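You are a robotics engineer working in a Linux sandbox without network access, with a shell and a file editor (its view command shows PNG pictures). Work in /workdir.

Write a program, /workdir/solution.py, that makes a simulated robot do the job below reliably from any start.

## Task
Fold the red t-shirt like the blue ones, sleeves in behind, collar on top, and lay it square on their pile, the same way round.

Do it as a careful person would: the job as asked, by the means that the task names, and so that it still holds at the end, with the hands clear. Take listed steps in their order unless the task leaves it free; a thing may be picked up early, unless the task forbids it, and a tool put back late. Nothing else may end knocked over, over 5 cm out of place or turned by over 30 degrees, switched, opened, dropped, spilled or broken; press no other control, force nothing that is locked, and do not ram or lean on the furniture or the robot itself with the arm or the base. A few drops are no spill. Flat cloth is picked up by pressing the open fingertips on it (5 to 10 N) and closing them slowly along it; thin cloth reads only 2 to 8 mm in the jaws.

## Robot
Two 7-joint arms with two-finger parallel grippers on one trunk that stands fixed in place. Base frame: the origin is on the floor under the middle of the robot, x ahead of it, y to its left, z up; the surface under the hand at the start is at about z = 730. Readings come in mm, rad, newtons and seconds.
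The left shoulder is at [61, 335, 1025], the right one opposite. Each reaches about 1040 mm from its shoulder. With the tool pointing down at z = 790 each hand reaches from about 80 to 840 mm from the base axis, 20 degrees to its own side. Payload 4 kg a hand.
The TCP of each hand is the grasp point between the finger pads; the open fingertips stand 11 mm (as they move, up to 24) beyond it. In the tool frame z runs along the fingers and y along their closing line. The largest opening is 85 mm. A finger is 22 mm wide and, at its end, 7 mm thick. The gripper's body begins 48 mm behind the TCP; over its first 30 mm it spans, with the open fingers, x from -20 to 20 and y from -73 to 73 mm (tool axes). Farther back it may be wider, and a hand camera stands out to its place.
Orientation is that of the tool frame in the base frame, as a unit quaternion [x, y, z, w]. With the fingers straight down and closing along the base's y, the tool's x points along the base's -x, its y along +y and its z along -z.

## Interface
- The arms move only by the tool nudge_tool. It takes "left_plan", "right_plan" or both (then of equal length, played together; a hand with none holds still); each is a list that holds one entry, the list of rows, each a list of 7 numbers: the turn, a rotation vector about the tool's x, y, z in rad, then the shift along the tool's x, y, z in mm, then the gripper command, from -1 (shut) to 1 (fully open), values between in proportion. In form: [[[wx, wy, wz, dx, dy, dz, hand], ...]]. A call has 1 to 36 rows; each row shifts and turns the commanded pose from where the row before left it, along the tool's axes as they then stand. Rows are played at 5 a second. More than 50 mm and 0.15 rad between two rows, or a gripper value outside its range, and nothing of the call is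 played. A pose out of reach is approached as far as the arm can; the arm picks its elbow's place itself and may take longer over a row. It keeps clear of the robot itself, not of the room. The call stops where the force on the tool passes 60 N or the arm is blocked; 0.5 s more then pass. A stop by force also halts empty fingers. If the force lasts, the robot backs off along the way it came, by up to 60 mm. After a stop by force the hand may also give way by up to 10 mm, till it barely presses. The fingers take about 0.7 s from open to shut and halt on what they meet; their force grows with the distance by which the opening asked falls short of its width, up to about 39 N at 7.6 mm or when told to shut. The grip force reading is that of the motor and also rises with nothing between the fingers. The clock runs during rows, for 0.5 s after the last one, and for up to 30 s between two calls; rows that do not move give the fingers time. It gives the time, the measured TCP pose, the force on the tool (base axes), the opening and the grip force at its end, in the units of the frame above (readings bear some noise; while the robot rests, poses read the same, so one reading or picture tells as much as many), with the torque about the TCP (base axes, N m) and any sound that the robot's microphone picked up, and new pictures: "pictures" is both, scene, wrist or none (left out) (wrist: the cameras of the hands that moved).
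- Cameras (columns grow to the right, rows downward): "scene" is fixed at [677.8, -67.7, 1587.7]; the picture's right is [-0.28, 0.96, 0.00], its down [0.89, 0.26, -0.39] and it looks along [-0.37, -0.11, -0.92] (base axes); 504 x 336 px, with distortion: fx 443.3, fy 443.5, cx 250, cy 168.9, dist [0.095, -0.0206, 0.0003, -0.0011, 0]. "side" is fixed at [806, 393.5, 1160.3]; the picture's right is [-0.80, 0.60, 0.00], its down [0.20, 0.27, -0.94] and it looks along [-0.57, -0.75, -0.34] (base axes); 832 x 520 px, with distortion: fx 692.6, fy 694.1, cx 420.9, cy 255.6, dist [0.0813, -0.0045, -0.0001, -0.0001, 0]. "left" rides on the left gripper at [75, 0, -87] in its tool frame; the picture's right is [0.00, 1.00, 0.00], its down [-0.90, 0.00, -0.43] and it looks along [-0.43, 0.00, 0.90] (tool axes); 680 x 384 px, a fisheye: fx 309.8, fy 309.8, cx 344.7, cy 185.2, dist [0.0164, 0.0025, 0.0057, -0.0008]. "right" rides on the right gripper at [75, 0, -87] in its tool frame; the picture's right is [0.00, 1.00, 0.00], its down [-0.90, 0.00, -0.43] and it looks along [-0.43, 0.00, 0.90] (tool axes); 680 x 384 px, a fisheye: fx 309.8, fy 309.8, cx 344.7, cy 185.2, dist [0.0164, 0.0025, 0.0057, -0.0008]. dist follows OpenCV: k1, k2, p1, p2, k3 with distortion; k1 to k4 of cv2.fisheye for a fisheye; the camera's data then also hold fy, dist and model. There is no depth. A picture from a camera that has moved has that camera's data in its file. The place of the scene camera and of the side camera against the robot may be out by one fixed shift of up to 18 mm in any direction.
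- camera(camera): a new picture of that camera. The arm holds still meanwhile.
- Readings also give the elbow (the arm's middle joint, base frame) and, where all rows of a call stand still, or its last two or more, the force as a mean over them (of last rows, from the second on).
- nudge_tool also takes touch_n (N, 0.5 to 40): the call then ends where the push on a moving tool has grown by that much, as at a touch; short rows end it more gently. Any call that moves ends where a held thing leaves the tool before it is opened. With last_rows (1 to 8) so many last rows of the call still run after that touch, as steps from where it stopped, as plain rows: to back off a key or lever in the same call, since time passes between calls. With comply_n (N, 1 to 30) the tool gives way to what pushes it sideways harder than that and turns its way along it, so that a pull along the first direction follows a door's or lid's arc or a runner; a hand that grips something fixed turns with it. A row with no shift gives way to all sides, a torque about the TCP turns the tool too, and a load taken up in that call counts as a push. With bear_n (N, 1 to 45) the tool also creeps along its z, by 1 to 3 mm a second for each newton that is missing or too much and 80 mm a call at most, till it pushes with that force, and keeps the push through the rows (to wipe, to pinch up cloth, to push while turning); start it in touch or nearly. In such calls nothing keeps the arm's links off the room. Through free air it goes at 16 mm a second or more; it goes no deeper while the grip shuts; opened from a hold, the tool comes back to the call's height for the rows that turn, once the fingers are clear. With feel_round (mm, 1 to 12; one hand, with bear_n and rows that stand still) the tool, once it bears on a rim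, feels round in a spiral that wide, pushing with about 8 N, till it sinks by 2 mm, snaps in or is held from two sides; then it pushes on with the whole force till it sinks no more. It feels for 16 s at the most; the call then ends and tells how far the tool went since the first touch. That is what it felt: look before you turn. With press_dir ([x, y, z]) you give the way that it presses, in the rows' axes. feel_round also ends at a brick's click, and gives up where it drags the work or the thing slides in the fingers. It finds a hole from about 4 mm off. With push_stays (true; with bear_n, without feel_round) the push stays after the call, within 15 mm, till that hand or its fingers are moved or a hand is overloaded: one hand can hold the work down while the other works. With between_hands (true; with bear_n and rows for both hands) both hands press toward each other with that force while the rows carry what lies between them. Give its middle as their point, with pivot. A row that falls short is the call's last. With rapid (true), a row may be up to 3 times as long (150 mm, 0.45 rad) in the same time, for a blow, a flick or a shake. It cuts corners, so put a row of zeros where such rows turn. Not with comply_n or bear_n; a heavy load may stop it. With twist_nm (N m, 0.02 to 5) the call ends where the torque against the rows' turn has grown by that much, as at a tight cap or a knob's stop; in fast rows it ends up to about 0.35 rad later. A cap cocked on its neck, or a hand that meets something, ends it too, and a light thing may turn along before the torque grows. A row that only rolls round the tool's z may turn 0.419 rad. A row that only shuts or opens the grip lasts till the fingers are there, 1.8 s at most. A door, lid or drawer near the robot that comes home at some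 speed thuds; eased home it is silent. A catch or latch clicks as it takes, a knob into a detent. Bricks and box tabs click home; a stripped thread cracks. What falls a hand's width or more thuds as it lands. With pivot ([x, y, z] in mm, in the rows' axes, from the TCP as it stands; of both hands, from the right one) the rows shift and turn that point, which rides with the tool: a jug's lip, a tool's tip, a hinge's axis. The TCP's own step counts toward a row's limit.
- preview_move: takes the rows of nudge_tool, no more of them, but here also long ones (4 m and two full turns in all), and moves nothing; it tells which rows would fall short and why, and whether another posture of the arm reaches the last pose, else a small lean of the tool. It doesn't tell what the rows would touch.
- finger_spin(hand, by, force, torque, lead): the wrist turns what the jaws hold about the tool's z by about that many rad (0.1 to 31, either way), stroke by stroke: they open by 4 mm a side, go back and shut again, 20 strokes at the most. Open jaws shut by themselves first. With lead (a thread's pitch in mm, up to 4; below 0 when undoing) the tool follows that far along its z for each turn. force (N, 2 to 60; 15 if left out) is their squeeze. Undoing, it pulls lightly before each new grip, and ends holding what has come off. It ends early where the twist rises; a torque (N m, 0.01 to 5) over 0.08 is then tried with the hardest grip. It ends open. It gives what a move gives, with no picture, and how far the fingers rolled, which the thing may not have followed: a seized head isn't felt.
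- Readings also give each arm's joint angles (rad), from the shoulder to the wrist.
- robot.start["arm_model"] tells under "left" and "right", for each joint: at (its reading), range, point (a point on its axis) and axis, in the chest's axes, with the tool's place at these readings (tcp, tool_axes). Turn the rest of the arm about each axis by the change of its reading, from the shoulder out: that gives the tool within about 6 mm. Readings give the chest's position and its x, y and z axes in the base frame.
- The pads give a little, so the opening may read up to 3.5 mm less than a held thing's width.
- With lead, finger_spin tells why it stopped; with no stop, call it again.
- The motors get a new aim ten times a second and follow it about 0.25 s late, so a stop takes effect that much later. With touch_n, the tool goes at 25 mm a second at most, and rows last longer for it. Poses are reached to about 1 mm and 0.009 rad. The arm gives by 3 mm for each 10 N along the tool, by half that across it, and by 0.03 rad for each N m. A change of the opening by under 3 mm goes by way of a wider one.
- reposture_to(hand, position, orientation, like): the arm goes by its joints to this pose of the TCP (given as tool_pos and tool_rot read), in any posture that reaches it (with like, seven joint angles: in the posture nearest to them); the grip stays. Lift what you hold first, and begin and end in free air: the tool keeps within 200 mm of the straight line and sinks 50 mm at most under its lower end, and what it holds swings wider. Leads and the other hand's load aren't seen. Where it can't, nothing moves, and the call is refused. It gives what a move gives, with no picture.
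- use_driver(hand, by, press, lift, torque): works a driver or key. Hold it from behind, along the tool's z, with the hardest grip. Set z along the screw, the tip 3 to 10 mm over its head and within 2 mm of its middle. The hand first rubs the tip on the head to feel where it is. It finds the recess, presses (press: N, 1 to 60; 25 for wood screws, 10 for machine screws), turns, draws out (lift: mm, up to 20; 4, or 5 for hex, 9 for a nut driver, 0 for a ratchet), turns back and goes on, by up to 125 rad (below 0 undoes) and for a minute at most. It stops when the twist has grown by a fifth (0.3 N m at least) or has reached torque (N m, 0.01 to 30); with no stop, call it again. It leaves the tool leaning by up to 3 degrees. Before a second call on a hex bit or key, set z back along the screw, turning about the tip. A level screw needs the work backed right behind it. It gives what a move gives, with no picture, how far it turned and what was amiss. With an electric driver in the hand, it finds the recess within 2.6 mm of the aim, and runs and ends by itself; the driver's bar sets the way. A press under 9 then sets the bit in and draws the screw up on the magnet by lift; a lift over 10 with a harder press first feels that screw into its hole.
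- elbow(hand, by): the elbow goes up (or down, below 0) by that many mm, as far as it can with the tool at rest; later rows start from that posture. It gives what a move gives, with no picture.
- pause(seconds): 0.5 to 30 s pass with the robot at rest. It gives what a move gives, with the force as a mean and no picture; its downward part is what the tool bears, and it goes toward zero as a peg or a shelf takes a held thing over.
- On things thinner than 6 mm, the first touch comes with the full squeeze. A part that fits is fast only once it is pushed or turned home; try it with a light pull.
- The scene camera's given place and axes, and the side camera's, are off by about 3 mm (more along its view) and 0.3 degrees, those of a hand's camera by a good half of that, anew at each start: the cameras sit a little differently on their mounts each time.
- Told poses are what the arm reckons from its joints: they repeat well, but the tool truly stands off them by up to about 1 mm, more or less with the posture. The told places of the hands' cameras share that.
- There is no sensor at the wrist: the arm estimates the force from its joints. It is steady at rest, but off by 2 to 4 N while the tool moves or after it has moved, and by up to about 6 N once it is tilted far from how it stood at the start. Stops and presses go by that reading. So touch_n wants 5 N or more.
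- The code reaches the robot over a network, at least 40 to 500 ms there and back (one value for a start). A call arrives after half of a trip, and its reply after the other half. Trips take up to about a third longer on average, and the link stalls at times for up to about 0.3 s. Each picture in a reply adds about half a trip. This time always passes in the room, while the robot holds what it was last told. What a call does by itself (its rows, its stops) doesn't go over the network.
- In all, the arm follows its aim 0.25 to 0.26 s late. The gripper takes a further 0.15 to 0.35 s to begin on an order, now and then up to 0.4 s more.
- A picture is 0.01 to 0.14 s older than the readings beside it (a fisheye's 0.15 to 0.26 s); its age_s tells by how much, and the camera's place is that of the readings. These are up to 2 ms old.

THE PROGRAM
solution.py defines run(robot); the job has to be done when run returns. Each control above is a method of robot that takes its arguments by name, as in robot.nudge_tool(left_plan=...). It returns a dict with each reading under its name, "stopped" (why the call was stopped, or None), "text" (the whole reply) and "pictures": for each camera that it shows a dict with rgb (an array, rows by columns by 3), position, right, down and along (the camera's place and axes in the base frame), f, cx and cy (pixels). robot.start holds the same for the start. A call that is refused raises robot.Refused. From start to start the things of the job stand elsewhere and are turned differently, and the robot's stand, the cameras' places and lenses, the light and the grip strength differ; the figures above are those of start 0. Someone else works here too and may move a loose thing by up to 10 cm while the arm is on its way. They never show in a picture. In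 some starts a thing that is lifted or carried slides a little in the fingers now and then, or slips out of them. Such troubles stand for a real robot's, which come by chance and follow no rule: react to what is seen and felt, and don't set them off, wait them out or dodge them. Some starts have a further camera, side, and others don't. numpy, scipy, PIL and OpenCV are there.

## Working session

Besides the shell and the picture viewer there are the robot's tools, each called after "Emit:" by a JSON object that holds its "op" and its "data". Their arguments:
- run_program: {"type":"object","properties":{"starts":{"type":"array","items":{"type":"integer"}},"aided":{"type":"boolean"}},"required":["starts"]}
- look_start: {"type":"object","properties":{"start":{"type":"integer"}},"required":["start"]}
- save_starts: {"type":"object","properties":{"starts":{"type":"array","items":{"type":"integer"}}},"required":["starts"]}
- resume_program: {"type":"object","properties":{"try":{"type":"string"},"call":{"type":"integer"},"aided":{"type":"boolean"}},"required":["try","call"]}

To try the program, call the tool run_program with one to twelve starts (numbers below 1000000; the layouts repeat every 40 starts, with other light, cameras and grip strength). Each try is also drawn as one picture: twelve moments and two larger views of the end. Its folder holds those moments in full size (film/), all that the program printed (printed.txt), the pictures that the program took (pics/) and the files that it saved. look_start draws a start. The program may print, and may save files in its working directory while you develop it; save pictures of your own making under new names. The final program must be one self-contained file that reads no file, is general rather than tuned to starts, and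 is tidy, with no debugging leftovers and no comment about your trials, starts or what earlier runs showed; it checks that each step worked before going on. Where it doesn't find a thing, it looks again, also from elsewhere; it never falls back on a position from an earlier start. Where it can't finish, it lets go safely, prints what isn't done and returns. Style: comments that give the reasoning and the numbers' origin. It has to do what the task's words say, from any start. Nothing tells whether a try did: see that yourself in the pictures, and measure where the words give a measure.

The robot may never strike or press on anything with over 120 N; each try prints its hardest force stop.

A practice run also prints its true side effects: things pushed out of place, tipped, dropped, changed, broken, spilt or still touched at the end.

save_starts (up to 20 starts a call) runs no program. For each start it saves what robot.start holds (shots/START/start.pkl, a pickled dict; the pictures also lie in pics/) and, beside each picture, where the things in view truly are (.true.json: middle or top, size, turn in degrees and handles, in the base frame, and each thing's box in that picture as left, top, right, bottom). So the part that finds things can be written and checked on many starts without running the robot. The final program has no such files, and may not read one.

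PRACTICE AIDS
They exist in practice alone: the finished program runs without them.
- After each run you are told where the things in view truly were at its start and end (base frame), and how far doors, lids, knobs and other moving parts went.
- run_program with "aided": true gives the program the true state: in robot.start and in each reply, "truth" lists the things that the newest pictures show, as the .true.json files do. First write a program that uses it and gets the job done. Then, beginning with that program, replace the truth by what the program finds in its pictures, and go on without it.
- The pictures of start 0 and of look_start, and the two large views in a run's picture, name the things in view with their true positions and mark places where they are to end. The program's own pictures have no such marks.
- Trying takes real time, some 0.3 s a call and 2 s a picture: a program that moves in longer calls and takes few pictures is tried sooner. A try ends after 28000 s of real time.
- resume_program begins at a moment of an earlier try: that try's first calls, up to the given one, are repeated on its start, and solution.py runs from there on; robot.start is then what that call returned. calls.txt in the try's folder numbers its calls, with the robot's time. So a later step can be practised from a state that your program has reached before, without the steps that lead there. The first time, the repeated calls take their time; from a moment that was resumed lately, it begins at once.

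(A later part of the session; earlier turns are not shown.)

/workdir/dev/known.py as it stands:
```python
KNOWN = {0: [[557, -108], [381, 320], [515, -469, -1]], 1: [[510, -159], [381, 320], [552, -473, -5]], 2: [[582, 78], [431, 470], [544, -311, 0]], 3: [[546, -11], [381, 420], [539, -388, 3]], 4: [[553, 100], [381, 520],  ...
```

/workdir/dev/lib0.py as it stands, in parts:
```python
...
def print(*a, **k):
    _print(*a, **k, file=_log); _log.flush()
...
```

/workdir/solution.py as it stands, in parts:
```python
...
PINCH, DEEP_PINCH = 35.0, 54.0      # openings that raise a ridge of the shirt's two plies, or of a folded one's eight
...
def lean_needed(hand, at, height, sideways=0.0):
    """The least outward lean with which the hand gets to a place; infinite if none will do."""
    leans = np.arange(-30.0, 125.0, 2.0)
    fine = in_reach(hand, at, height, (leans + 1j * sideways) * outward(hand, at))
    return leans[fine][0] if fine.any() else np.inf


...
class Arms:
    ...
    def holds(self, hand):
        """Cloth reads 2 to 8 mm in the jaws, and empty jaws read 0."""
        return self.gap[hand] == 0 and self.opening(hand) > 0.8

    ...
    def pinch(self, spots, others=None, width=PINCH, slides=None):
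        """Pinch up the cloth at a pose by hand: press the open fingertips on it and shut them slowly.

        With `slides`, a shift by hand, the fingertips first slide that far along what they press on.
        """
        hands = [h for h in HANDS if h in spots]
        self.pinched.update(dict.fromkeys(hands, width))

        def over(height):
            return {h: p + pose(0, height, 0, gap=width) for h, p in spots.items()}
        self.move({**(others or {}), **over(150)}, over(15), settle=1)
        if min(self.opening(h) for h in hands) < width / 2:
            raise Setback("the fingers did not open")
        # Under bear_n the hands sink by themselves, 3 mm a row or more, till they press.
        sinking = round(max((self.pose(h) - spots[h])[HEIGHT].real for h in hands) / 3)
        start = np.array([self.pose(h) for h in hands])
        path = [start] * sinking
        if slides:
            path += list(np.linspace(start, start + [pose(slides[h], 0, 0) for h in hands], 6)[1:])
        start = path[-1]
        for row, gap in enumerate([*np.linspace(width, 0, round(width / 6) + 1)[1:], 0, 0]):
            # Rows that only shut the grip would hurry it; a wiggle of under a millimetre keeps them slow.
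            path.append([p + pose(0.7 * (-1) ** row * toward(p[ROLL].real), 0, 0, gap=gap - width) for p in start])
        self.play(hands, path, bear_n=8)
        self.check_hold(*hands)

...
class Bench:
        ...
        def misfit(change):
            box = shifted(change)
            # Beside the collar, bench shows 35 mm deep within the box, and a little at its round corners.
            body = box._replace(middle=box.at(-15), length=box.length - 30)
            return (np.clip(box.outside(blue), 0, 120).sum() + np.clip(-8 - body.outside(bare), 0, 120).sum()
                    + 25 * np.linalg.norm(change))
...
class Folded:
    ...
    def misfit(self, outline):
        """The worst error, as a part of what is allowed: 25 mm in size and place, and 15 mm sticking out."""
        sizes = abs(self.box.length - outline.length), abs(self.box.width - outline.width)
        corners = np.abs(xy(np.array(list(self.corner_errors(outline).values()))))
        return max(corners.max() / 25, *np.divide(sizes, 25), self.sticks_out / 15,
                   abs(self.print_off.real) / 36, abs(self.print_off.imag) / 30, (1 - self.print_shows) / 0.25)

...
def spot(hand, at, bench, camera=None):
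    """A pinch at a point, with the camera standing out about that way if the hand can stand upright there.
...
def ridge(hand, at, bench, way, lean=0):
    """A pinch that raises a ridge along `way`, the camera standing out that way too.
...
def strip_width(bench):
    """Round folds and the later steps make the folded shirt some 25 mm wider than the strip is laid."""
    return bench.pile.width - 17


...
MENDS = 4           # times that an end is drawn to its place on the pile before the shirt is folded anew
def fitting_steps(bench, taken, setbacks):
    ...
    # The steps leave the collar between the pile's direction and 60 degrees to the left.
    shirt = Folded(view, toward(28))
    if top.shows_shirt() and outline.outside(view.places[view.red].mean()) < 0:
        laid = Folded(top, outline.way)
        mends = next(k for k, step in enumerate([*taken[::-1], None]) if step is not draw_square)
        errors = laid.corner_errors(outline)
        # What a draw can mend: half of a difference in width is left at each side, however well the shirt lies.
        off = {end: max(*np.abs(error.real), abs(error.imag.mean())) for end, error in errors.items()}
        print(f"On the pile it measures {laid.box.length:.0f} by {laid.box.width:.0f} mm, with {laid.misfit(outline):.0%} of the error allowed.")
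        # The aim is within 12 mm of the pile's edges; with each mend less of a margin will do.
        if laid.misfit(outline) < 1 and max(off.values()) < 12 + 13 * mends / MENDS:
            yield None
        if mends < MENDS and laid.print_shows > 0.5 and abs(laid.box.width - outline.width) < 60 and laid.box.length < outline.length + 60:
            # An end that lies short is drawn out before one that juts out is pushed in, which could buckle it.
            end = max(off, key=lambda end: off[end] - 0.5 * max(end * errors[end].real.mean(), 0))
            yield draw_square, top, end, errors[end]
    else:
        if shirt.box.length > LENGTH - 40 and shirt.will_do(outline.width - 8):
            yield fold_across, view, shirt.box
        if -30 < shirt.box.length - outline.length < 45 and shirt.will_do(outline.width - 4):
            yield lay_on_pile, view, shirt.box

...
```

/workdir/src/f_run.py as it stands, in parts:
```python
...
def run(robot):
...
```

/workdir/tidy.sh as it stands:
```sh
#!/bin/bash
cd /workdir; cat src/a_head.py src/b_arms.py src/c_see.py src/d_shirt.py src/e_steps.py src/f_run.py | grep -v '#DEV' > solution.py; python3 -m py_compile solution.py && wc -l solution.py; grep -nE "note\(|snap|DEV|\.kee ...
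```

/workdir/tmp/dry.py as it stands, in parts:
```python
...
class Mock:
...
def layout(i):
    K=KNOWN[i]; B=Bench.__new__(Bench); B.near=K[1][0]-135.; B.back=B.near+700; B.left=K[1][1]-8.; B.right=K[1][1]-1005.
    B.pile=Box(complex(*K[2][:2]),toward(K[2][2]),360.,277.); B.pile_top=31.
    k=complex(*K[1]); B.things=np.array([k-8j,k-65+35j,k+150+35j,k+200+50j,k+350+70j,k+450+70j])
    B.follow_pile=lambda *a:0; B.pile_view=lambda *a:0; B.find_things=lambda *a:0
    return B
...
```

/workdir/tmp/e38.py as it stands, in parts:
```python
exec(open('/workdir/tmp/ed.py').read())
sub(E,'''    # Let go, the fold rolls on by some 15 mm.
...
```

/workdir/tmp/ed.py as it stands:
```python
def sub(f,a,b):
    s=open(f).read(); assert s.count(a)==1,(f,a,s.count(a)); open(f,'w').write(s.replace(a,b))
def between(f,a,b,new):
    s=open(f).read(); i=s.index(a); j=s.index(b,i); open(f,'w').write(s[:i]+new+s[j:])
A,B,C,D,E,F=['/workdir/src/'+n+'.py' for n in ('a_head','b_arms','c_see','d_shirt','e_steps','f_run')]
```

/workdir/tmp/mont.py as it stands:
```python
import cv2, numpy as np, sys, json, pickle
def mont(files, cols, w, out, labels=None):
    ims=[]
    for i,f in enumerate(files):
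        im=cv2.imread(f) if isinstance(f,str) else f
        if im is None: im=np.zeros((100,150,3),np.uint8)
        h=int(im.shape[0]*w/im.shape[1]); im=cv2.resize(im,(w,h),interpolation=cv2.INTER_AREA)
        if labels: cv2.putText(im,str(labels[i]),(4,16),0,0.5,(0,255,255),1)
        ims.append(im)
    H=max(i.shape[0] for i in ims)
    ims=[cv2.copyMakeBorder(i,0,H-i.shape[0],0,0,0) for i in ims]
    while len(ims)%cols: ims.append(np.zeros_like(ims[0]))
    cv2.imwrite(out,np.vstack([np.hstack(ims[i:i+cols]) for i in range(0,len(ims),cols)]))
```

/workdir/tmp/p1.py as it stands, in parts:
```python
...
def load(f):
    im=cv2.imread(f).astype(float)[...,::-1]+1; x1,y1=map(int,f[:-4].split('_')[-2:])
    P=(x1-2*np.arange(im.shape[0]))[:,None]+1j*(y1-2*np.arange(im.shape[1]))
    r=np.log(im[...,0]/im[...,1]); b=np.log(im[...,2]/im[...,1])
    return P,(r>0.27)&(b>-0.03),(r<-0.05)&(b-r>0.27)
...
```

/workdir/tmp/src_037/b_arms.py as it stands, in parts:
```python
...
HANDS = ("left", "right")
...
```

```bash
cd /workdir && ls runs | grep -E "start(20|60|100|140|180|220|260|1|41|81|121|161|201|241|17|57|97|137|177|217|257)$" | tr '\n' ' '; for d in runs/035_start220 runs/032_start180 runs/036_start241; do echo == $d; grep -E "^STEP|SETBACK|PACKET|^landing|^DONE|^MEND" $d/log.txt | cut -c1-160; done; grep -A16 "^MEND" runs/036_start241/log.txt | cut -c1-170 | head -30; python3 - <<'E'
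exec(open('/workdir/dev/known.py').read())
for i in range(40): print(i,KNOWN[i])
E
```

```text
002_start1 011_start1 012_start1 012_start17 013_start17 013_start20 014_start57 014_start60 015_start81 030_start137 032_start180 033_start137 033_start180 034_start137 035_start220 036_start241 036_start257 == runs/035_start220
STEP open_out
STEP fold_lengthwise
STEP fold_across
STEP lay_on_pile
landing 156.0 0.0
PACKET misfit 533.6 [ 31.3 +4.6j  39.3-21.3j 125.4 -2.5j 133.4-28.4j] mends 0
STEP draw_square
MEND -1 [-30.2 +86.5j -37.6 -13.5j -29. -113.5j] [-169.+100.j -169.  -0.j -169.-100.j]
PACKET misfit 114.4 [ -7.6 +6.2j -23.2-22.j   10. +23.7j  -5.6 -4.6j] mends 1
STEP draw_square
MEND -1 [-155.3+102.1j -162.6  +2.1j -167.4 -97.9j] [-169.+100.j -169.  -0.j -169.-100.j]
PACKET misfit 112.4 [-28.1+16.2j -23. -11.8j -10.9+10.5j  -5.8-17.5j] mends 2
STEP draw_square
MEND 1 [114.8+100.7j 124.8  +0.7j 121.  -99.3j] [143.+100.j 143.  -0.j 143.-100.j]
PACKET misfit 57.9 [ 1.5 +0.6j -4.7-13.8j  0.6 +8.3j -5.6 -6.2j] mends 3
DONE
== runs/032_start180
STEP open_out
STEP open_out
STEP open_out
== runs/036_start241
STEP open_out
STEP fold_lengthwise
STEP fold_across
STEP lay_on_pile
landing 156.2 0.0
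PACKET misfit 546.0 546.0 [ 76. -14.1j  66.7 -5.2j 136.5 -3.8j 127.2 +5.2j] mends 0
STEP draw_square
MEND -1 [-25.1 +98.6j -34.   -1.4j -26.6-101.4j] [-169.5+100.j -169.8  +0.j -168.3-100.j]
PACKET misfit 47.9 35.8 [ 0.2 +5.9j  8.1+12.j  -5.  -4.7j  2.9 +1.4j] mends 1
DONE, redo
STEP open_out
MEND -1 [-25.1 +98.6j -34.   -1.4j -26.6-101.4j] [-169.5+100.j -169.8  +0.j -168.3-100.j]
  #78 nudge t=267.4 real=3448 L(543,-375,52) r-56 l26 o40.3 F6 sw9 R(522,-573,49) r-5 l0 o40.0 F6 sw33 ey-497
  #79 nudge t=271.7 real=3555 L(545,-378,53) r-56 l27 o7.2 F10 sw8 R(524,-573,50) r-5 l0 o5.9 F9 sw33 ey-497
   snap pinched [[778, -446, 750], [766, -570, 753], [743, -445, 790], [726, -548, 775], [770, -482, 734]] 814.0
  #81 nudge t=275.9 real=3640 L(399,-361,55) r-56 l27 o3.6 F9 sw7 R(382,-558,52) r-5 l0 o5.6 F3 sw32 ey-489
  #82 nudge t=279.4 real=3693 L(400,-361,178) r-56 l26 o36.7 F1 sw4 R(382,-557,180) r-5 l0 o36.7 F1 sw26 ey-432
   snap drawn [[666, -431, 776], [655, -548, 776], [609, -422, 790], [604, -530, 774], [729, -461, 771]] 804.0
  #84 nudge t=283.8 real=3699 L(390,49,392) r-41 l19 o85.1 F3 sw1 R(382,-558,180) r-5 l0 o36.7 F2 sw27 ey-433
  #85 repos t=286.3 real=3700 L(390,49,392) r-41 l19 o85.1 F2 sw1 R(394,-461,393) r-21 l19 o36.7 F2 sw9 ey-303
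  #86 nudge t=289.0 real=3705 L(389,51,393) r-41 l19 o85.1 F1 sw1 R(394,-461,392) r-21 l19 o85.1 F3 sw9 ey-302
     truth [[666, -431, 776], [655, -548, 776], [609, -422, 790], [604, -530, 774], [729, -461, 771]] 0.3 804.0
  #87 nudge t=292.1 real=3710 L(695,50,390) r-24 l22 o85.1 F2 sw21 R(702,-467,392) r-12 l19 o85.1 F2 sw20 ey-403
     truth [[666, -431, 776], [655, -548, 776], [609, -422, 790], [604, -530, 774], [729, -461, 771]] 0.3 804.0
pile (557-473.3j) -5.2
SEE box (557-471.3j) -5.0 385.2 311.0 sticks [19.   4.7  1.7] print off (1.8+13.9j) 93.9
SEE box (558.9-469.8j) -3.6 379.7 284.0 sticks [2.4 3.4 3.4] print off (0.5+12.3j) 100.0
PACKET misfit 47.9 35.8 [ 0.2 +5.9j  8.1+12.j  -5.  -4.7j  2.9 +1.4j] mends 1
0 [[557, -108], [381, 320], [515, -469, -1]]
1 [[510, -159], [381, 320], [552, -473, -5]]
2 [[582, 78], [431, 470], [544, -311, 0]]
3 [[546, -11], [381, 420], [539, -388, 3]]
4 [[553, 100], [381, 520], [542, -266, -2]]
5 [[509, 85], [381, 520], [551, -299, 2]]
6 [[424, -351], [331, 70], [441, -712, -9]]
7 [[456, 30], [331, 470], [525, -317, 7]]
8 [[501, 31], [431, 470], [602, -303, -3]]
9 [[543, -49], [381, 370], [472, -406, 1]]
10 [[468, -209], [331, 270], [481, -516, -5]]
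11 [[536, 109], [381, 520], [491, -278, 6]]
12 [[491, 78], [381, 520], [479, -264, -3]]
13 [[494, -59], [331, 370], [490, -420, -3]]
14 [[549, -368], [431, 70], [561, -710, -10]]
15 [[513, 42], [331, 470], [438, -304, 0]]
16 [[553, 98], [381, 520], [560, -270, -6]]
17 [[474, -204], [381, 220], [531, -594, 1]]
18 [[515, 65], [331, 470], [416, -351, 1]]
19 [[489, -435], [381, 20], [470, -790, -3]]
20 [[439, -281], [331, 170], [401, -607, 1]]
21 [[461, -60], [381, 420], [505, -373, 4]]
22 [[538, 33], [431, 470], [572, -339, 4]]
23 [[434, 46], [331, 470], [438, -327, 8]]
24 [[537, -109], [381, 370], [478, -402, -6]]
25 [[516, -4], [331, 420], [409, -378, -1]]
26 [[574, -70], [381, 370], [570, -412, -5]]
27 [[448, -35], [331, 370], [464, -405, -6]]
28 [[416, -115], [331, 320], [435, -485, 1]]
29 [[569, 76], [431, 470], [519, -345, 1]]
30 [[519, -100], [331, 320], [459, -461, -2]]
31 [[582, -132], [381, 320], [487, -468, -5]]
32 [[544, -26], [381, 420], [499, -366, -5]]
33 [[469, 57], [381, 470], [534, -308, -2]]
34 [[633, 123], [481, 520], [697, -267, -3]]
35 [[586, 65], [431, 470], [534, -327, 6]]
36 [[537, -13], [331, 420], [489, -376, 7]]
37 [[609, 43], [431, 470], [611, -309, -8]]
38 [[444, -58], [331, 320], [481, -438, 2]]
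39 [[579, -135], [381, 270], [487, -530, 6]]
```

```bash
cd /workdir && python3 - <<'E'
exec(open('tmp/ed.py').read())
sub(E,'''    """Round folds and the later steps make the folded shirt some 25 mm wider than the strip is laid."""
    return bench.pile.width - 17''','''    """Round folds and the later steps make the folded shirt some 22 mm wider than the strip is laid."""
    return bench.pile.width - 22''')
sub(B,'path = [start] * sinking','path = [start] * max(sinking, 1)')
sub(F,'''        if mends < MENDS and laid.print_shows > 0.5 and abs(laid.box.width - outline.width) < 60 and laid.box.length < outline.length + 60:
''','''        in_shape = laid.print_shows > 0.5 and max(abs(laid.box.width - outline.width), laid.box.length - outline.length) < 60
        if mends < MENDS and in_shape:
''')
sub(F,'''        print(f"On the pile it measures {laid.box.length:.0f} by {laid.box.width:.0f} mm, with {laid.misfit(outline):.0%} of the error allowed.")
''','''        misfit = laid.misfit(outline)
        print(f"On the pile it measures {laid.box.length:.0f} by {laid.box.width:.0f} mm, with {misfit:.0%} of the error allowed.")
''')
sub(F,'if laid.misfit(outline) < 1 and max','if misfit < 1 and max')
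E
./tidy.sh; awk 'length>132' solution.py; grep -E "^SEE|PACKET" runs/036_start249/log.txt | tail -6; for d in runs/035_start234 runs/032_start154 runs/032_start174; do echo == $d; grep -E "^STEP|SETBACK|PACKET|^landing|^DONE" $d/log.txt | cut -c1-160; done; ls runs/036_start249 runs/036_start249/pics | head -60 | tr '\n' ' '; cat tmp/q8.py
```

```text
1244 solution.py
python3.13: No module named pyflakes
        """Note where the pile lies; if it is half covered, shift it by the least that leaves no blue outside and no bench inside."""
        """How far the left and right corner of the collar end (1) and of the fold (-1) lie ahead and to the left of an outline's."""
        arms.pinch({h: ridge(h, holds[side], bench, pile.way) if lean_needed(h, holds[side], top) < 5 else spot(h, holds[side], bench)
SEE box (468-411.2j) 3.4 370.3 301.5 sticks [ 4.2 11.   6.7] print off (3.7+15.1j) 100.0
PACKET misfit 90.3 76.0 [-19. +12.1j  -1.3 -0.8j -14.7 -9.6j   3. -22.6j] mends 1
SEE box (464-420j) -0.0 372.0 302.0 sticks [6. 4. 2.] print off (2.2+29.6j) 99.4
SEE box (463-410.6j) 3.4 368.2 303.0 sticks [ 6.1 11.2  9.5] print off (3.5+22.6j) 100.0
PACKET misfit 101.1 101.1 [-25.3+13.6j  -7.2 -0.8j -18.8 -8.3j  -0.8-22.8j] mends 2
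SEE box (643.5-158.2j) 41.2 236.6 711.3 sticks [55.  49.7 32.7] print off (164.8-87.8j) 2.5
== runs/035_start234
STEP open_out
STEP open_out
STEP fold_lengthwise
STEP open_out
== runs/032_start154
== runs/032_start174
STEP open_out
STEP open_out
STEP open_out
STEP fold_lengthwise
STEP fold_across
STEP lay_on_pile
runs/036_start249: calls.txt film film.png log.txt pics printed.txt snap_01_scooped.png snap_02_hang.png snap_03_laid.png snap_04_pinched.png snap_05_drawn.png snap_06_pinched.png snap_07_drawn.png solution.py top_01wide_1120_800.png top_02see_948_477.png top_03tail_948_477.png top_04diag_948_477.png top_05see_948_477.png top_06box_948_477.png top_07box_948_477.png top_08onpile_815_-65.png top_09onpile_815_-65.png top_10onpile_815_-65.png top_11see_948_477.png top_12tail_948_477.png top_13diag_948_477.png top_14see_948_477.png  runs/036_start249/pics: 000_left.json 000_left.png 000_right.json 000_right.png 000_scene.json 000_scene.png 000_side.json 000_side.png 005_left.json 005_left.png 005_right.json 005_right.png 006_left.json 006_left.png 006_right.json 006_right.png 011_left.json 011_left.png 011_right.json 011_right.png 012_left.json 012_left.png 012_right.json 012_right.png 017_left.json 017_left.png 017_right.json 017_right.png 018_left.json import sys,re
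exec(open('/workdir/tmp/v.py').read())
rows=[]
for a in sys.argv[2:]:
    s,k=a.split(':'); d=glob.glob(f'/workdir/runs/{int(sys.argv[1]):03d}_start{s}')[0]
    F=[f for f in sorted(glob.glob(d+'/top_*.png')) if re.search('see|diag',f) and int(os.path.basename(f)[4:6])>=int(k)][:6]
    row=[]
    for f in F:
        im=cv2.imread(f)[:380,40:540]; im=cv2.resize(im,(330,251),interpolation=cv2.INTER_AREA); cv2.putText(im,s+' '+os.path.basename(f)[4:10],(3,16),0,0.55,(255,0,0),2); row.append(im)
    rows.append(np.hstack(row+[row[0]*0]*(6-len(row))))
cv2.imwrite('/workdir/tmp/a.png',np.vstack(rows))grep: runs/032_start154/log.txt: No such file or directory
```

```bash
cd /workdir && grep -E "^STEP|^diagonal|SETBACK|^SEE|^MATCH|fold line|strip at|^pass|^bench" runs/035_start234/log.txt | cut -c1-200; python3 - <<'E'
exec(open('/workdir/tmp/v.py').read())
ims=[]
for f in sorted(glob.glob('/workdir/runs/035_start234/top_*.png'))[1:13]:
    im=cv2.imread(f)[:380,20:560]; im=cv2.resize(im,(330,232),interpolation=cv2.INTER_AREA); cv2.putText(im,os.path.basename(f)[4:10],(3,16),0,0.55,(255,0,0),2); ims.append(im)
ims+=[ims[0]*0]*(12-len(ims))
cv2.imwrite('/workdir/tmp/a.png',np.vstack([np.hstack(ims[i:i+4]) for i in (0,4,8)]))
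E
python3 tmp/dry.py -v 34 | cut -c1-150
```

```text
bench near 344.0 back 1042.0 right -488.0 left 510.2
SEE box (629+120.7j) -10.4 218.0 268.1 sticks [12.9  4.6 10.6] print off (102.2+77.7j) 17.3
MATCH score 46.2 way 75.5 side -1 corner 0 shoulder 0 front 0 {'hem': 0, 'side': 16, 'armpit': 100, 'cuff': 55, 'sleeve': 78, 'shoulder': 47, 'neck': 0}
SEE box (629+120.7j) 79.6 268.1 218.0 sticks [ 6.1  9.2 10. ] print off (178.7+23.8j) 17.3
STEP open_out
diagonal: span 775.0 score 116.7 way 129.4 side 1 corner off 130.2 shoulder (-71.2+200.2j)
SEE box (693.7+157.6j) -2.4 524.3 678.4 sticks [32.7 65.3 20.9] print off (-112.7+96.8j) 100.0
MATCH score 99.4 way 96.1 side -1 corner 0 shoulder 0 front 101 {'hem': 0, 'side': 4, 'armpit': 100, 'cuff': 100, 'sleeve': 100, 'shoulder': 100, 'neck': 100}
   fold line: neck flat 100.0 lower off (45.6+74.7j)
SEE box (693.7+157.6j) -2.4 524.3 678.4 sticks [32.7 65.3 20.9] print off (-112.7+96.8j) 100.0
STEP open_out
diagonal: span 755.9 score 111.1 way 135.7 side 1 corner off 123.5 shoulder (-71.2+200.2j)
SEE box (703.3+162.7j) -0.2 552.2 650.9 sticks [29.7 34.8 23.2] print off (-130.3+105.5j) 96.8
MATCH score 92.2 way 82.9 side -1 corner 0 shoulder 0 front 101 {'hem': 56, 'side': 94, 'armpit': 100, 'cuff': 100, 'sleeve': 100, 'shoulder': 94, 'neck': 60}
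   fold line: neck flat 100.0 lower off (36.6-8.6j)
STEP fold_lengthwise
strip at (290-360j) 35.0 cost 70.5
SEE box (650.2+138.4j) 33.5 677.8 308.6 sticks [ 6.4 16.2  4.7] print off (3.3+3.1j) 100.0
MATCH score 67.4 way -150.9 side -1 corner 0 shoulder 0 front 1 {'hem': 100, 'side': 100, 'armpit': 0, 'cuff': 0, 'sleeve': 17, 'shoulder': 100, 'neck': 100}
SEE box (650.2+138.4j) 33.5 677.8 308.6 sticks [ 6.4 16.2  4.7] print off (3.3+3.1j) 100.0
STEP open_out
diagonal: span 586.1 score 108.5 way 136.9 side 1 corner off 195.9 shoulder (-71.2+200.2j)
pass_on
SEE box (624.5+63.1j) 38.4 365.7 566.6 sticks [  4.1 149.5  84.1] print off (-476.4+338.5j) 0.0
MATCH score 74.4 way -112.6 side -1 corner 0 shoulder 0 front 0 {'hem': 0, 'side': 18, 'armpit': 0, 'cuff': 100, 'sleeve': 100, 'shoulder': 5, 'neck': 80}
SEE box (624.5+63.1j) 38.4 365.7 566.6 sticks [  4.1 149.5  84.1] print off (-476.4+338.5j) 0.0
34 [481, 520] survey  {'arm': 376, 'wall': 90, 'key': 399, 'table': 235, 'far': 696, 't': 5, 'roll': 0, 'lean': 28, 'front': 323}
34 [481, 520] open  {'arm': 236, 'wall': 81, 'key': 74, 'table': 82, 'far': 714, 't': 83, 'roll': 0, 'lean': 102, 'front': 206}
34 [481, 520] survey  {'arm': 376, 'wall': 90, 'key': 194, 'table': 235, 'far': 696, 't': 5, 'roll': 0, 'lean': 28, 'front': 323}
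34 [481, 520] again  {'arm': 236, 'wall': 81, 'key': 74, 'table': 78, 'far': 715, 't': 75, 'roll': 0, 'lean': 102, 'front': 206}
34 [481, 520] survey  {'arm': 376, 'wall': 90, 'key': 194, 'table': 235, 'far': 696, 't': 5, 'roll': 0, 'lean': 28, 'front': 323}
34 [481, 520] pass  {'arm': 384, 'wall': 75, 'key': 2, 'table': 82, 'far': 706, 't': 17, 'roll': 0, 'lean': 25, 'front': 339}
34 [481, 520] survey  {'arm': 376, 'wall': 75, 'key': 269, 'table': 235, 'far': 696, 't': 5, 'roll': 0, 'lean': 28, 'front': 323}
34 [481, 520] J  {'arm': 224, 'wall': 90, 'key': 177, 'table': 53, 'far': 715, 't': 28, 'roll': 0, 'lean': 46, 'front': 394}
34 [481, 520] survey  {'arm': 376, 'wall': 90, 'key': 314, 'table': 205, 'far': 696, 't': 6, 'roll': 0, 'lean': 28, 'front': 323}
34 [481, 520] cross  {'arm': 42, 'wall': 90, 'key': 232, 'table': 68, 'far': 714, 't': 18, 'roll': 0, 'lean': 48, 'front': 427}
34 [481, 520] survey  {'arm': 59, 'wall': 90, 'key': 396, 'table': 198, 'far': 696, 't': 6, 'roll': 0, 'lean': 28, 'front': 323}
34 [481, 520] lay  {'arm': 64, 'wall': 33, 'key': 198, 'table': 66, 'far': 715, 't': 20, 'roll': 0, 'lean': 49, 'front': 367}
34 [481, 520] survey  {'arm': 123, 'wall': 33, 'key': 399, 'table': 213, 'far': 696, 't': 7, 'roll': 0, 'lean': 47, 'front': 323}
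34 [481, 520] mend-1  {'arm': 80, 'wall': 52, 'key': 412, 'table': 80, 'far': 714, 't': 14, 'roll': 0, 'lean': 25, 'front': 463}
34 [481, 520] survey  {'arm': 115, 'wall': 52, 'key': 399, 'table': 212, 'far': 696, 't': 6, 'roll': 0, 'lean': 28, 'front': 323}
34 [481, 520] mend1  {'arm': 98, 'wall': 36, 'key': 381, 'table': 55, 'far': 714, 't': 12, 'roll': 0, 'lean': 48, 'front': 579}
34 [481, 520] survey  {'arm': 134, 'wall': 36, 'key': 399, 'table': 202, 'far': 707, 't': 7, 'roll': 0, 'lean': 46, 'front': 323}
[ 5. 83.  5. 75.  5. 17.  5. 28.  6. 18.  6. 20.  7. 14.  6. 12.  7.]
```

View /workdir/tmp/a.png

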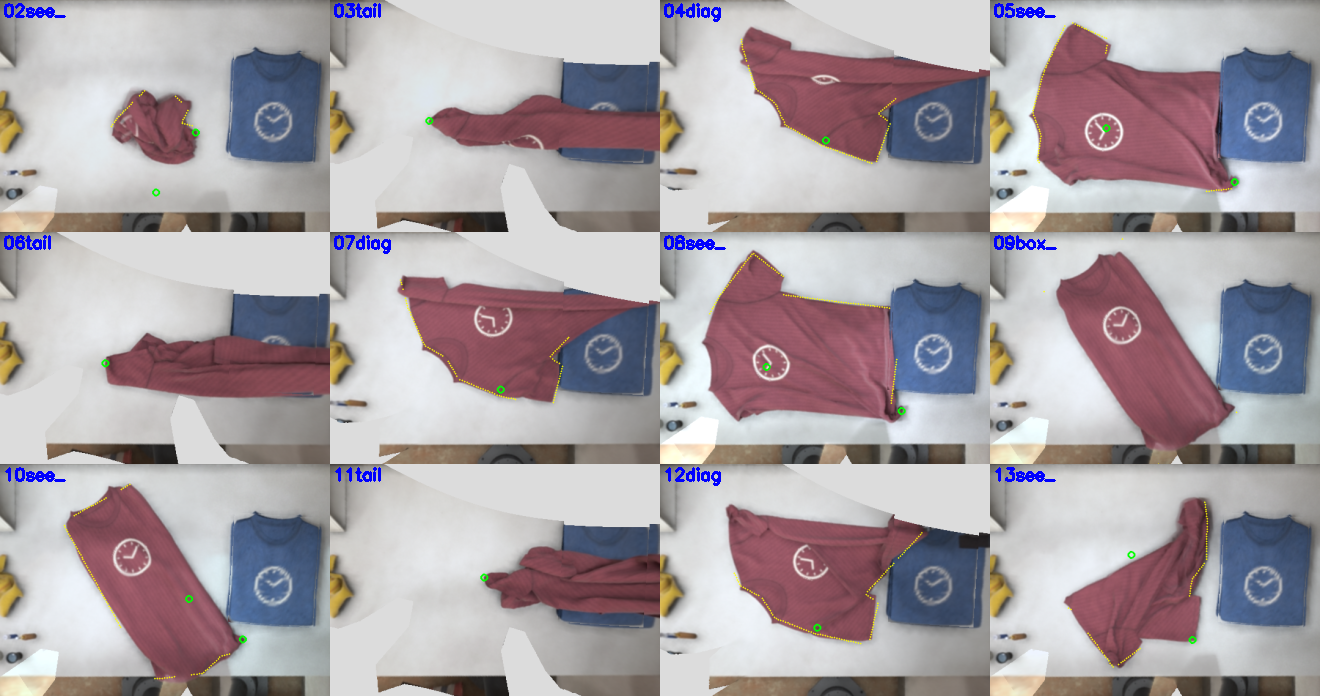

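```bash
cd /workdir && python3 - <<'E'
exec(open('tmp/ed.py').read())
sub(C,'''        """Note where the pile lies; if it is half covered, shift it by the least that leaves no blue outside and no bench inside."""''',
'''        """Note where the pile lies; if it is half covered, shift it just so that no blue is outside and no bench inside."""''')
sub(D,'''        """How far the left and right corner of the collar end (1) and of the fold (-1) lie ahead and to the left of an outline's."""''',
'''        """How far the left and right corner of the collar end (1) and the fold (-1) lie ahead and left of an outline's."""''')
sub(E,'''        arms.pinch({h: ridge(h, holds[side], bench, pile.way) if lean_needed(h, holds[side], top) < 5 else spot(h, holds[side], bench)
                    for h, side in sides.items()}, width=PINCH + 5)
''','''        places = {h: holds[side] for h, side in sides.items()}
        arms.pinch({h: ridge(h, at, bench, pile.way) if lean_needed(h, at, top) < 5 else spot(h, at, bench)
                    for h, at in places.items()}, width=PINCH + 5)
''')
E
./tidy.sh 2>/dev/null; cat > tmp/replay.py <<'E'
# static check for undefined names, then replay of recorded pictures through the tidy program's choice of step
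import symtable,builtins,sys,glob,json,re,os,numpy as np,cv2
src=open('/workdir/solution.py').read(); G={}; exec(src,G)
def walk(t):
    for s in t.get_symbols():
        if s.is_global() and s.is_referenced() and s.get_name() not in G and not hasattr(builtins,s.get_name()): print('UNDEFINED',t.get_name(),s.get_name())
    for c in t.get_children(): walk(c)
walk(symtable.symtable(src,'s','exec'))
for n in G:
    if not n.startswith('__') and len(re.findall(r'\b'+n+r'\b',src))<2: print('unused',n)
globals().update(G)
def pic(f):
    j=json.load(open(f[:-4]+'.json')); p={k:(np.array(v) if isinstance(v,list) else v) for k,v in j.items()}; p['rgb']=cv2.imread(f)[...,::-1]; return p
print(json.load(open('/workdir/runs/038_start334/pics/005_left.json')).keys())
E
python3 tmp/replay.py; ls runs/038_start334/pics | grep png | tr '\n' ' '; cat tmp/t36.py | head -30
```

```text
1245 solution.py
python3.13: No module named pyflakes
unused run
dict_keys(['position', 'right', 'down', 'along', 'f', 'cx', 'cy', 'fy', 'dist', 'model', 'age_s'])
000_left.png 000_right.png 000_scene.png 000_side.png 005_left.png 005_right.png 006_left.png 006_right.png 011_left.png 011_right.png 012_left.png 012_right.png 016_left.png 016_right.png 017_left.png 017_right.png 024_left.png 024_right.png 040_left.png 041_left.png 061_left.png 061_right.png 062_left.png 062_right.png 081_left.png 081_right.png 083_left.png 083_right.png 092_left.png 092_right.png 093_left.png 093_right.png 099_side.png 101_side.png 106_side.png 109_left.png 109_right.png 110_left.png 110_right.png 114_side.png 117_side.png 121_left.png 121_right.png 122_left.png 122_right.png 125_side.png 131_side.png 134_side.png 138_left.png 138_right.png 139_left.png 139_right.png exec(open('/workdir/tmp/off.py').read())
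def from_top(f):
    x1,y1=map(int,f[:-4].split('_')[-2:]); c=(cv2.imread(f)[...,::-1]+0.5)/220
    v=View.__new__(View); v.places=(x1-2*np.arange(c.shape[0]))[:,None]+1j*(y1-2*np.arange(c.shape[1])); v.colour=c; v.seen=np.ones(c.shape[:2],bool)
    v.bright=c[...,1].astype('f4'); r,b=np.log(c[...,0]/c[...,1]),np.log(c[...,2]/c[...,1]); v.tint=np.hypot(r,b); v.red=largest_patch((r>0.27)&(b>-0.03)); return v
ims=[]
for f in sorted(glob.glob('/workdir/runs/035_*/top_*see*.png')):
    if 'top_02' in f: continue
    v=from_top(f); rim=Rim(v); m=rim.match(1j); side=max((1,-1),key=lambda s:m.shows(s,"side","sleeve","shoulder"))
    if not(m.score>75 and 50<angle(m.way)<130): continue
    print(f.split('/')[3],f.split('/')[4][:9],round(m.score),round(angle(m.way)),end=' '); e=rim.fold_line(m,side,149); print('   ->',bool(e))
    if any(s in f for s in('208','211','234')):
        im=cv2.imread(f); hi=v.places[0,0]
        for z in e or []: cv2.circle(im,(int((hi.imag-z.imag)/2),int((hi.real-z.real)/2)),5,(0,255,0),2)
        ims.append(im[:375,:480])
while len(ims)%4: ims.append(ims[0]*0)
cv2.imwrite('/workdir/tmp/a.png',np.vstack([np.hstack(ims[i:i+4]) for i in range(0,len(ims),4)]))
```

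```bash
cd /workdir && cat > tmp/replay2.py <<'E'
import sys,glob,json,os,time
exec(open('/workdir/tmp/dry.py').read().split("if __name__")[0])
def pic(f):
    j=json.load(open(f[:-4]+'.json')); p={k:(np.array(v) if isinstance(v,list) else v) for k,v in j.items()}; p['rgb']=cv2.imread(f)[...,::-1]; return p
class Replay(Mock):
    def __init__(s,d,i):
        Mock.__init__(s,i,layout(i)); s.d=d
        s.q=sorted({os.path.basename(f)[:3] for f in glob.glob(d+'/pics/*_left.png')}-{'000'})
    def nudge_tool(s,**k):
        r=Mock.nudge_tool(s,**k)
        if 'pictures' in k:
            if not s.q: raise StopAsyncIteration
            n=s.q.pop(0); r['pictures']={h:pic(f'{s.d}/pics/{n}_{h}.png') for h in HANDS if os.path.exists(f'{s.d}/pics/{n}_{h}.png')}
        return r
for a in sys.argv[1:]:
    run_,st=a.split(':'); R=Replay(f'/workdir/runs/{run_}_start{st}',int(st)%40); print('==',a); t=time.time()
    try: run(R)
    except StopAsyncIteration: print('(out of pictures)')
    except KeyError as e: print('(diverged)',e)
    print('cpu',round(time.time()-t),{k:round(float(v)) for k,v in R.m.items()})
E
python3 tmp/replay2.py 038:334 038:339 038:259 036:252 036:249 036:250 038:242 036:243 2>&1 | cut -c1-170
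```

```text
== 038:334
Next: open out.
Next: fold lengthwise.
Next: fold across.
Next: lay on pile.
On the pile it measures 319 by 301 mm, with 528% of the error allowed.
Next: draw square.
On the pile it measures 372 by 297 mm, with 140% of the error allowed.
Next: draw square.
On the pile it measures 367 by 306 mm, with 93% of the error allowed.
Next: draw square.
(out of pictures)
cpu 9 {'arm': 44, 'wall': 34, 'key': 93, 'table': 20, 'far': 715, 'near': 999, 't': 256, 'roll': 0, 'lean': 80, 'front': 145}
== 038:339
Next: open out.
Next: fold lengthwise.
Next: fold across.
Next: lay on pile.
On the pile it measures 301 by 294 mm, with 563% of the error allowed.
Next: draw square.
On the pile it measures 378 by 286 mm, with 202% of the error allowed.
Next: draw square.
On the pile it measures 392 by 287 mm, with 151% of the error allowed.
Next: draw square.
On the pile it measures 385 by 287 mm, with 122% of the error allowed.
Next: draw square.
(out of pictures)
cpu 10 {'arm': 36, 'wall': 40, 'key': 101, 'table': 20, 'far': 715, 'near': 999, 't': 278, 'roll': 0, 'lean': 76, 'front': 145}
== 038:259
Next: open out.
Next: fold lengthwise.
Next: fold across.
Next: lay on pile.
On the pile it measures 284 by 277 mm, with 937% of the error allowed.
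Next: draw square.
Trying again, since an edge of the shirt was not seen.
On the pile it measures 284 by 276 mm, with 945% of the error allowed.
Next: draw square.
Trying again, since an edge of the shirt was not seen.
On the pile it measures 284 by 277 mm, with 937% of the error allowed.
Next: draw square.
Trying again, since an edge of the shirt was not seen.
On the pile it measures 283 by 277 mm, with 945% of the error allowed.
Next: draw square.
Trying again, since an edge of the shirt was not seen.
On the pile it measures 283 by 276 mm, with 945% of the error allowed.
Next: open out.
(out of pictures)
cpu 9 {'arm': 41, 'wall': 50, 'key': 102, 'table': 16, 'far': 715, 'near': 999, 't': 234, 'roll': 0, 'lean': 74, 'front': 145}
== 036:252
Next: open out.
Next: fold lengthwise.
Next: fold across.
Next: lay on pile.
On the pile it measures 314 by 291 mm, with 554% of the error allowed.
Next: draw square.
On the pile it measures 376 by 291 mm, with 85% of the error allowed.
Next: draw square.
On the pile it measures 377 by 294 mm, with 55% of the error allowed.
The red shirt lies folded on the pile.
cpu 9 {'arm': 39, 'wall': 24, 'key': 73, 'table': 62, 'far': 715, 'near': 999, 't': 226, 'roll': 0, 'lean': 98, 'front': 114}
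== 036:249
Next: open out.
Next: fold lengthwise.
Next: fold across.
Next: lay on pile.
On the pile it measures 308 by 286 mm, with 548% of the error allowed.
Next: draw square.
On the pile it measures 370 by 301 mm, with 84% of the error allowed.
Next: draw square.
On the pile it measures 368 by 303 mm, with 108% of the error allowed.
Next: draw square.
(diverged) 'right'
cpu 10 {'arm': 28, 'wall': 34, 'key': 121, 'table': 53, 'far': 715, 'near': 999, 't': 242, 'roll': 0, 'lean': 78, 'front': 136}
== 036:250
Next: open out.
Next: fold lengthwise.
Next: fold across.
Next: lay on pile.
On the pile it measures 336 by 305 mm, with 533% of the error allowed.
Next: draw square.
On the pile it measures 380 by 306 mm, with 93% of the error allowed.
Next: draw square.
On the pile it measures 383 by 308 mm, with 77% of the error allowed.
The red shirt lies folded on the pile.
cpu 11 {'arm': 47, 'wall': 22, 'key': 88, 'table': 49, 'far': 715, 'near': 999, 't': 225, 'roll': 0, 'lean': 70, 'front': 145}
== 038:242
Next: open out.
Next: open out.
Next: open out.
(out of pictures)
cpu 9 {'arm': 157, 'wall': 88, 'key': 184, 'table': 72, 'far': 715, 'near': 999, 't': 208, 'roll': 0, 'lean': 96, 'front': 131}
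== 036:243
Next: open out.
Next: fold lengthwise.
Next: fold across.
(diverged) 'right'
cpu 7 {'arm': 43, 'wall': 35, 'key': 130, 'table': 55, 'far': 715, 'near': 999, 't': 159, 'roll': 0, 'lean': 80, 'front': 117}
```

```bash
cd /workdir && cp -r src tmp/src_039 && grep -c DEV solution.py; grep -n "^PATIENCE\|^STEPS\|^MENDS" solution.py
```

```text
0
1153:STEPS = 50          # looks in all: a fold takes six to ten
1154:PATIENCE = 650.0    # seconds for which the shirt is opened out anew: a fold takes about 270, and an opening out 100
1155:MENDS = 4           # times that an end is drawn to its place on the pile before the shirt is folded anew
```

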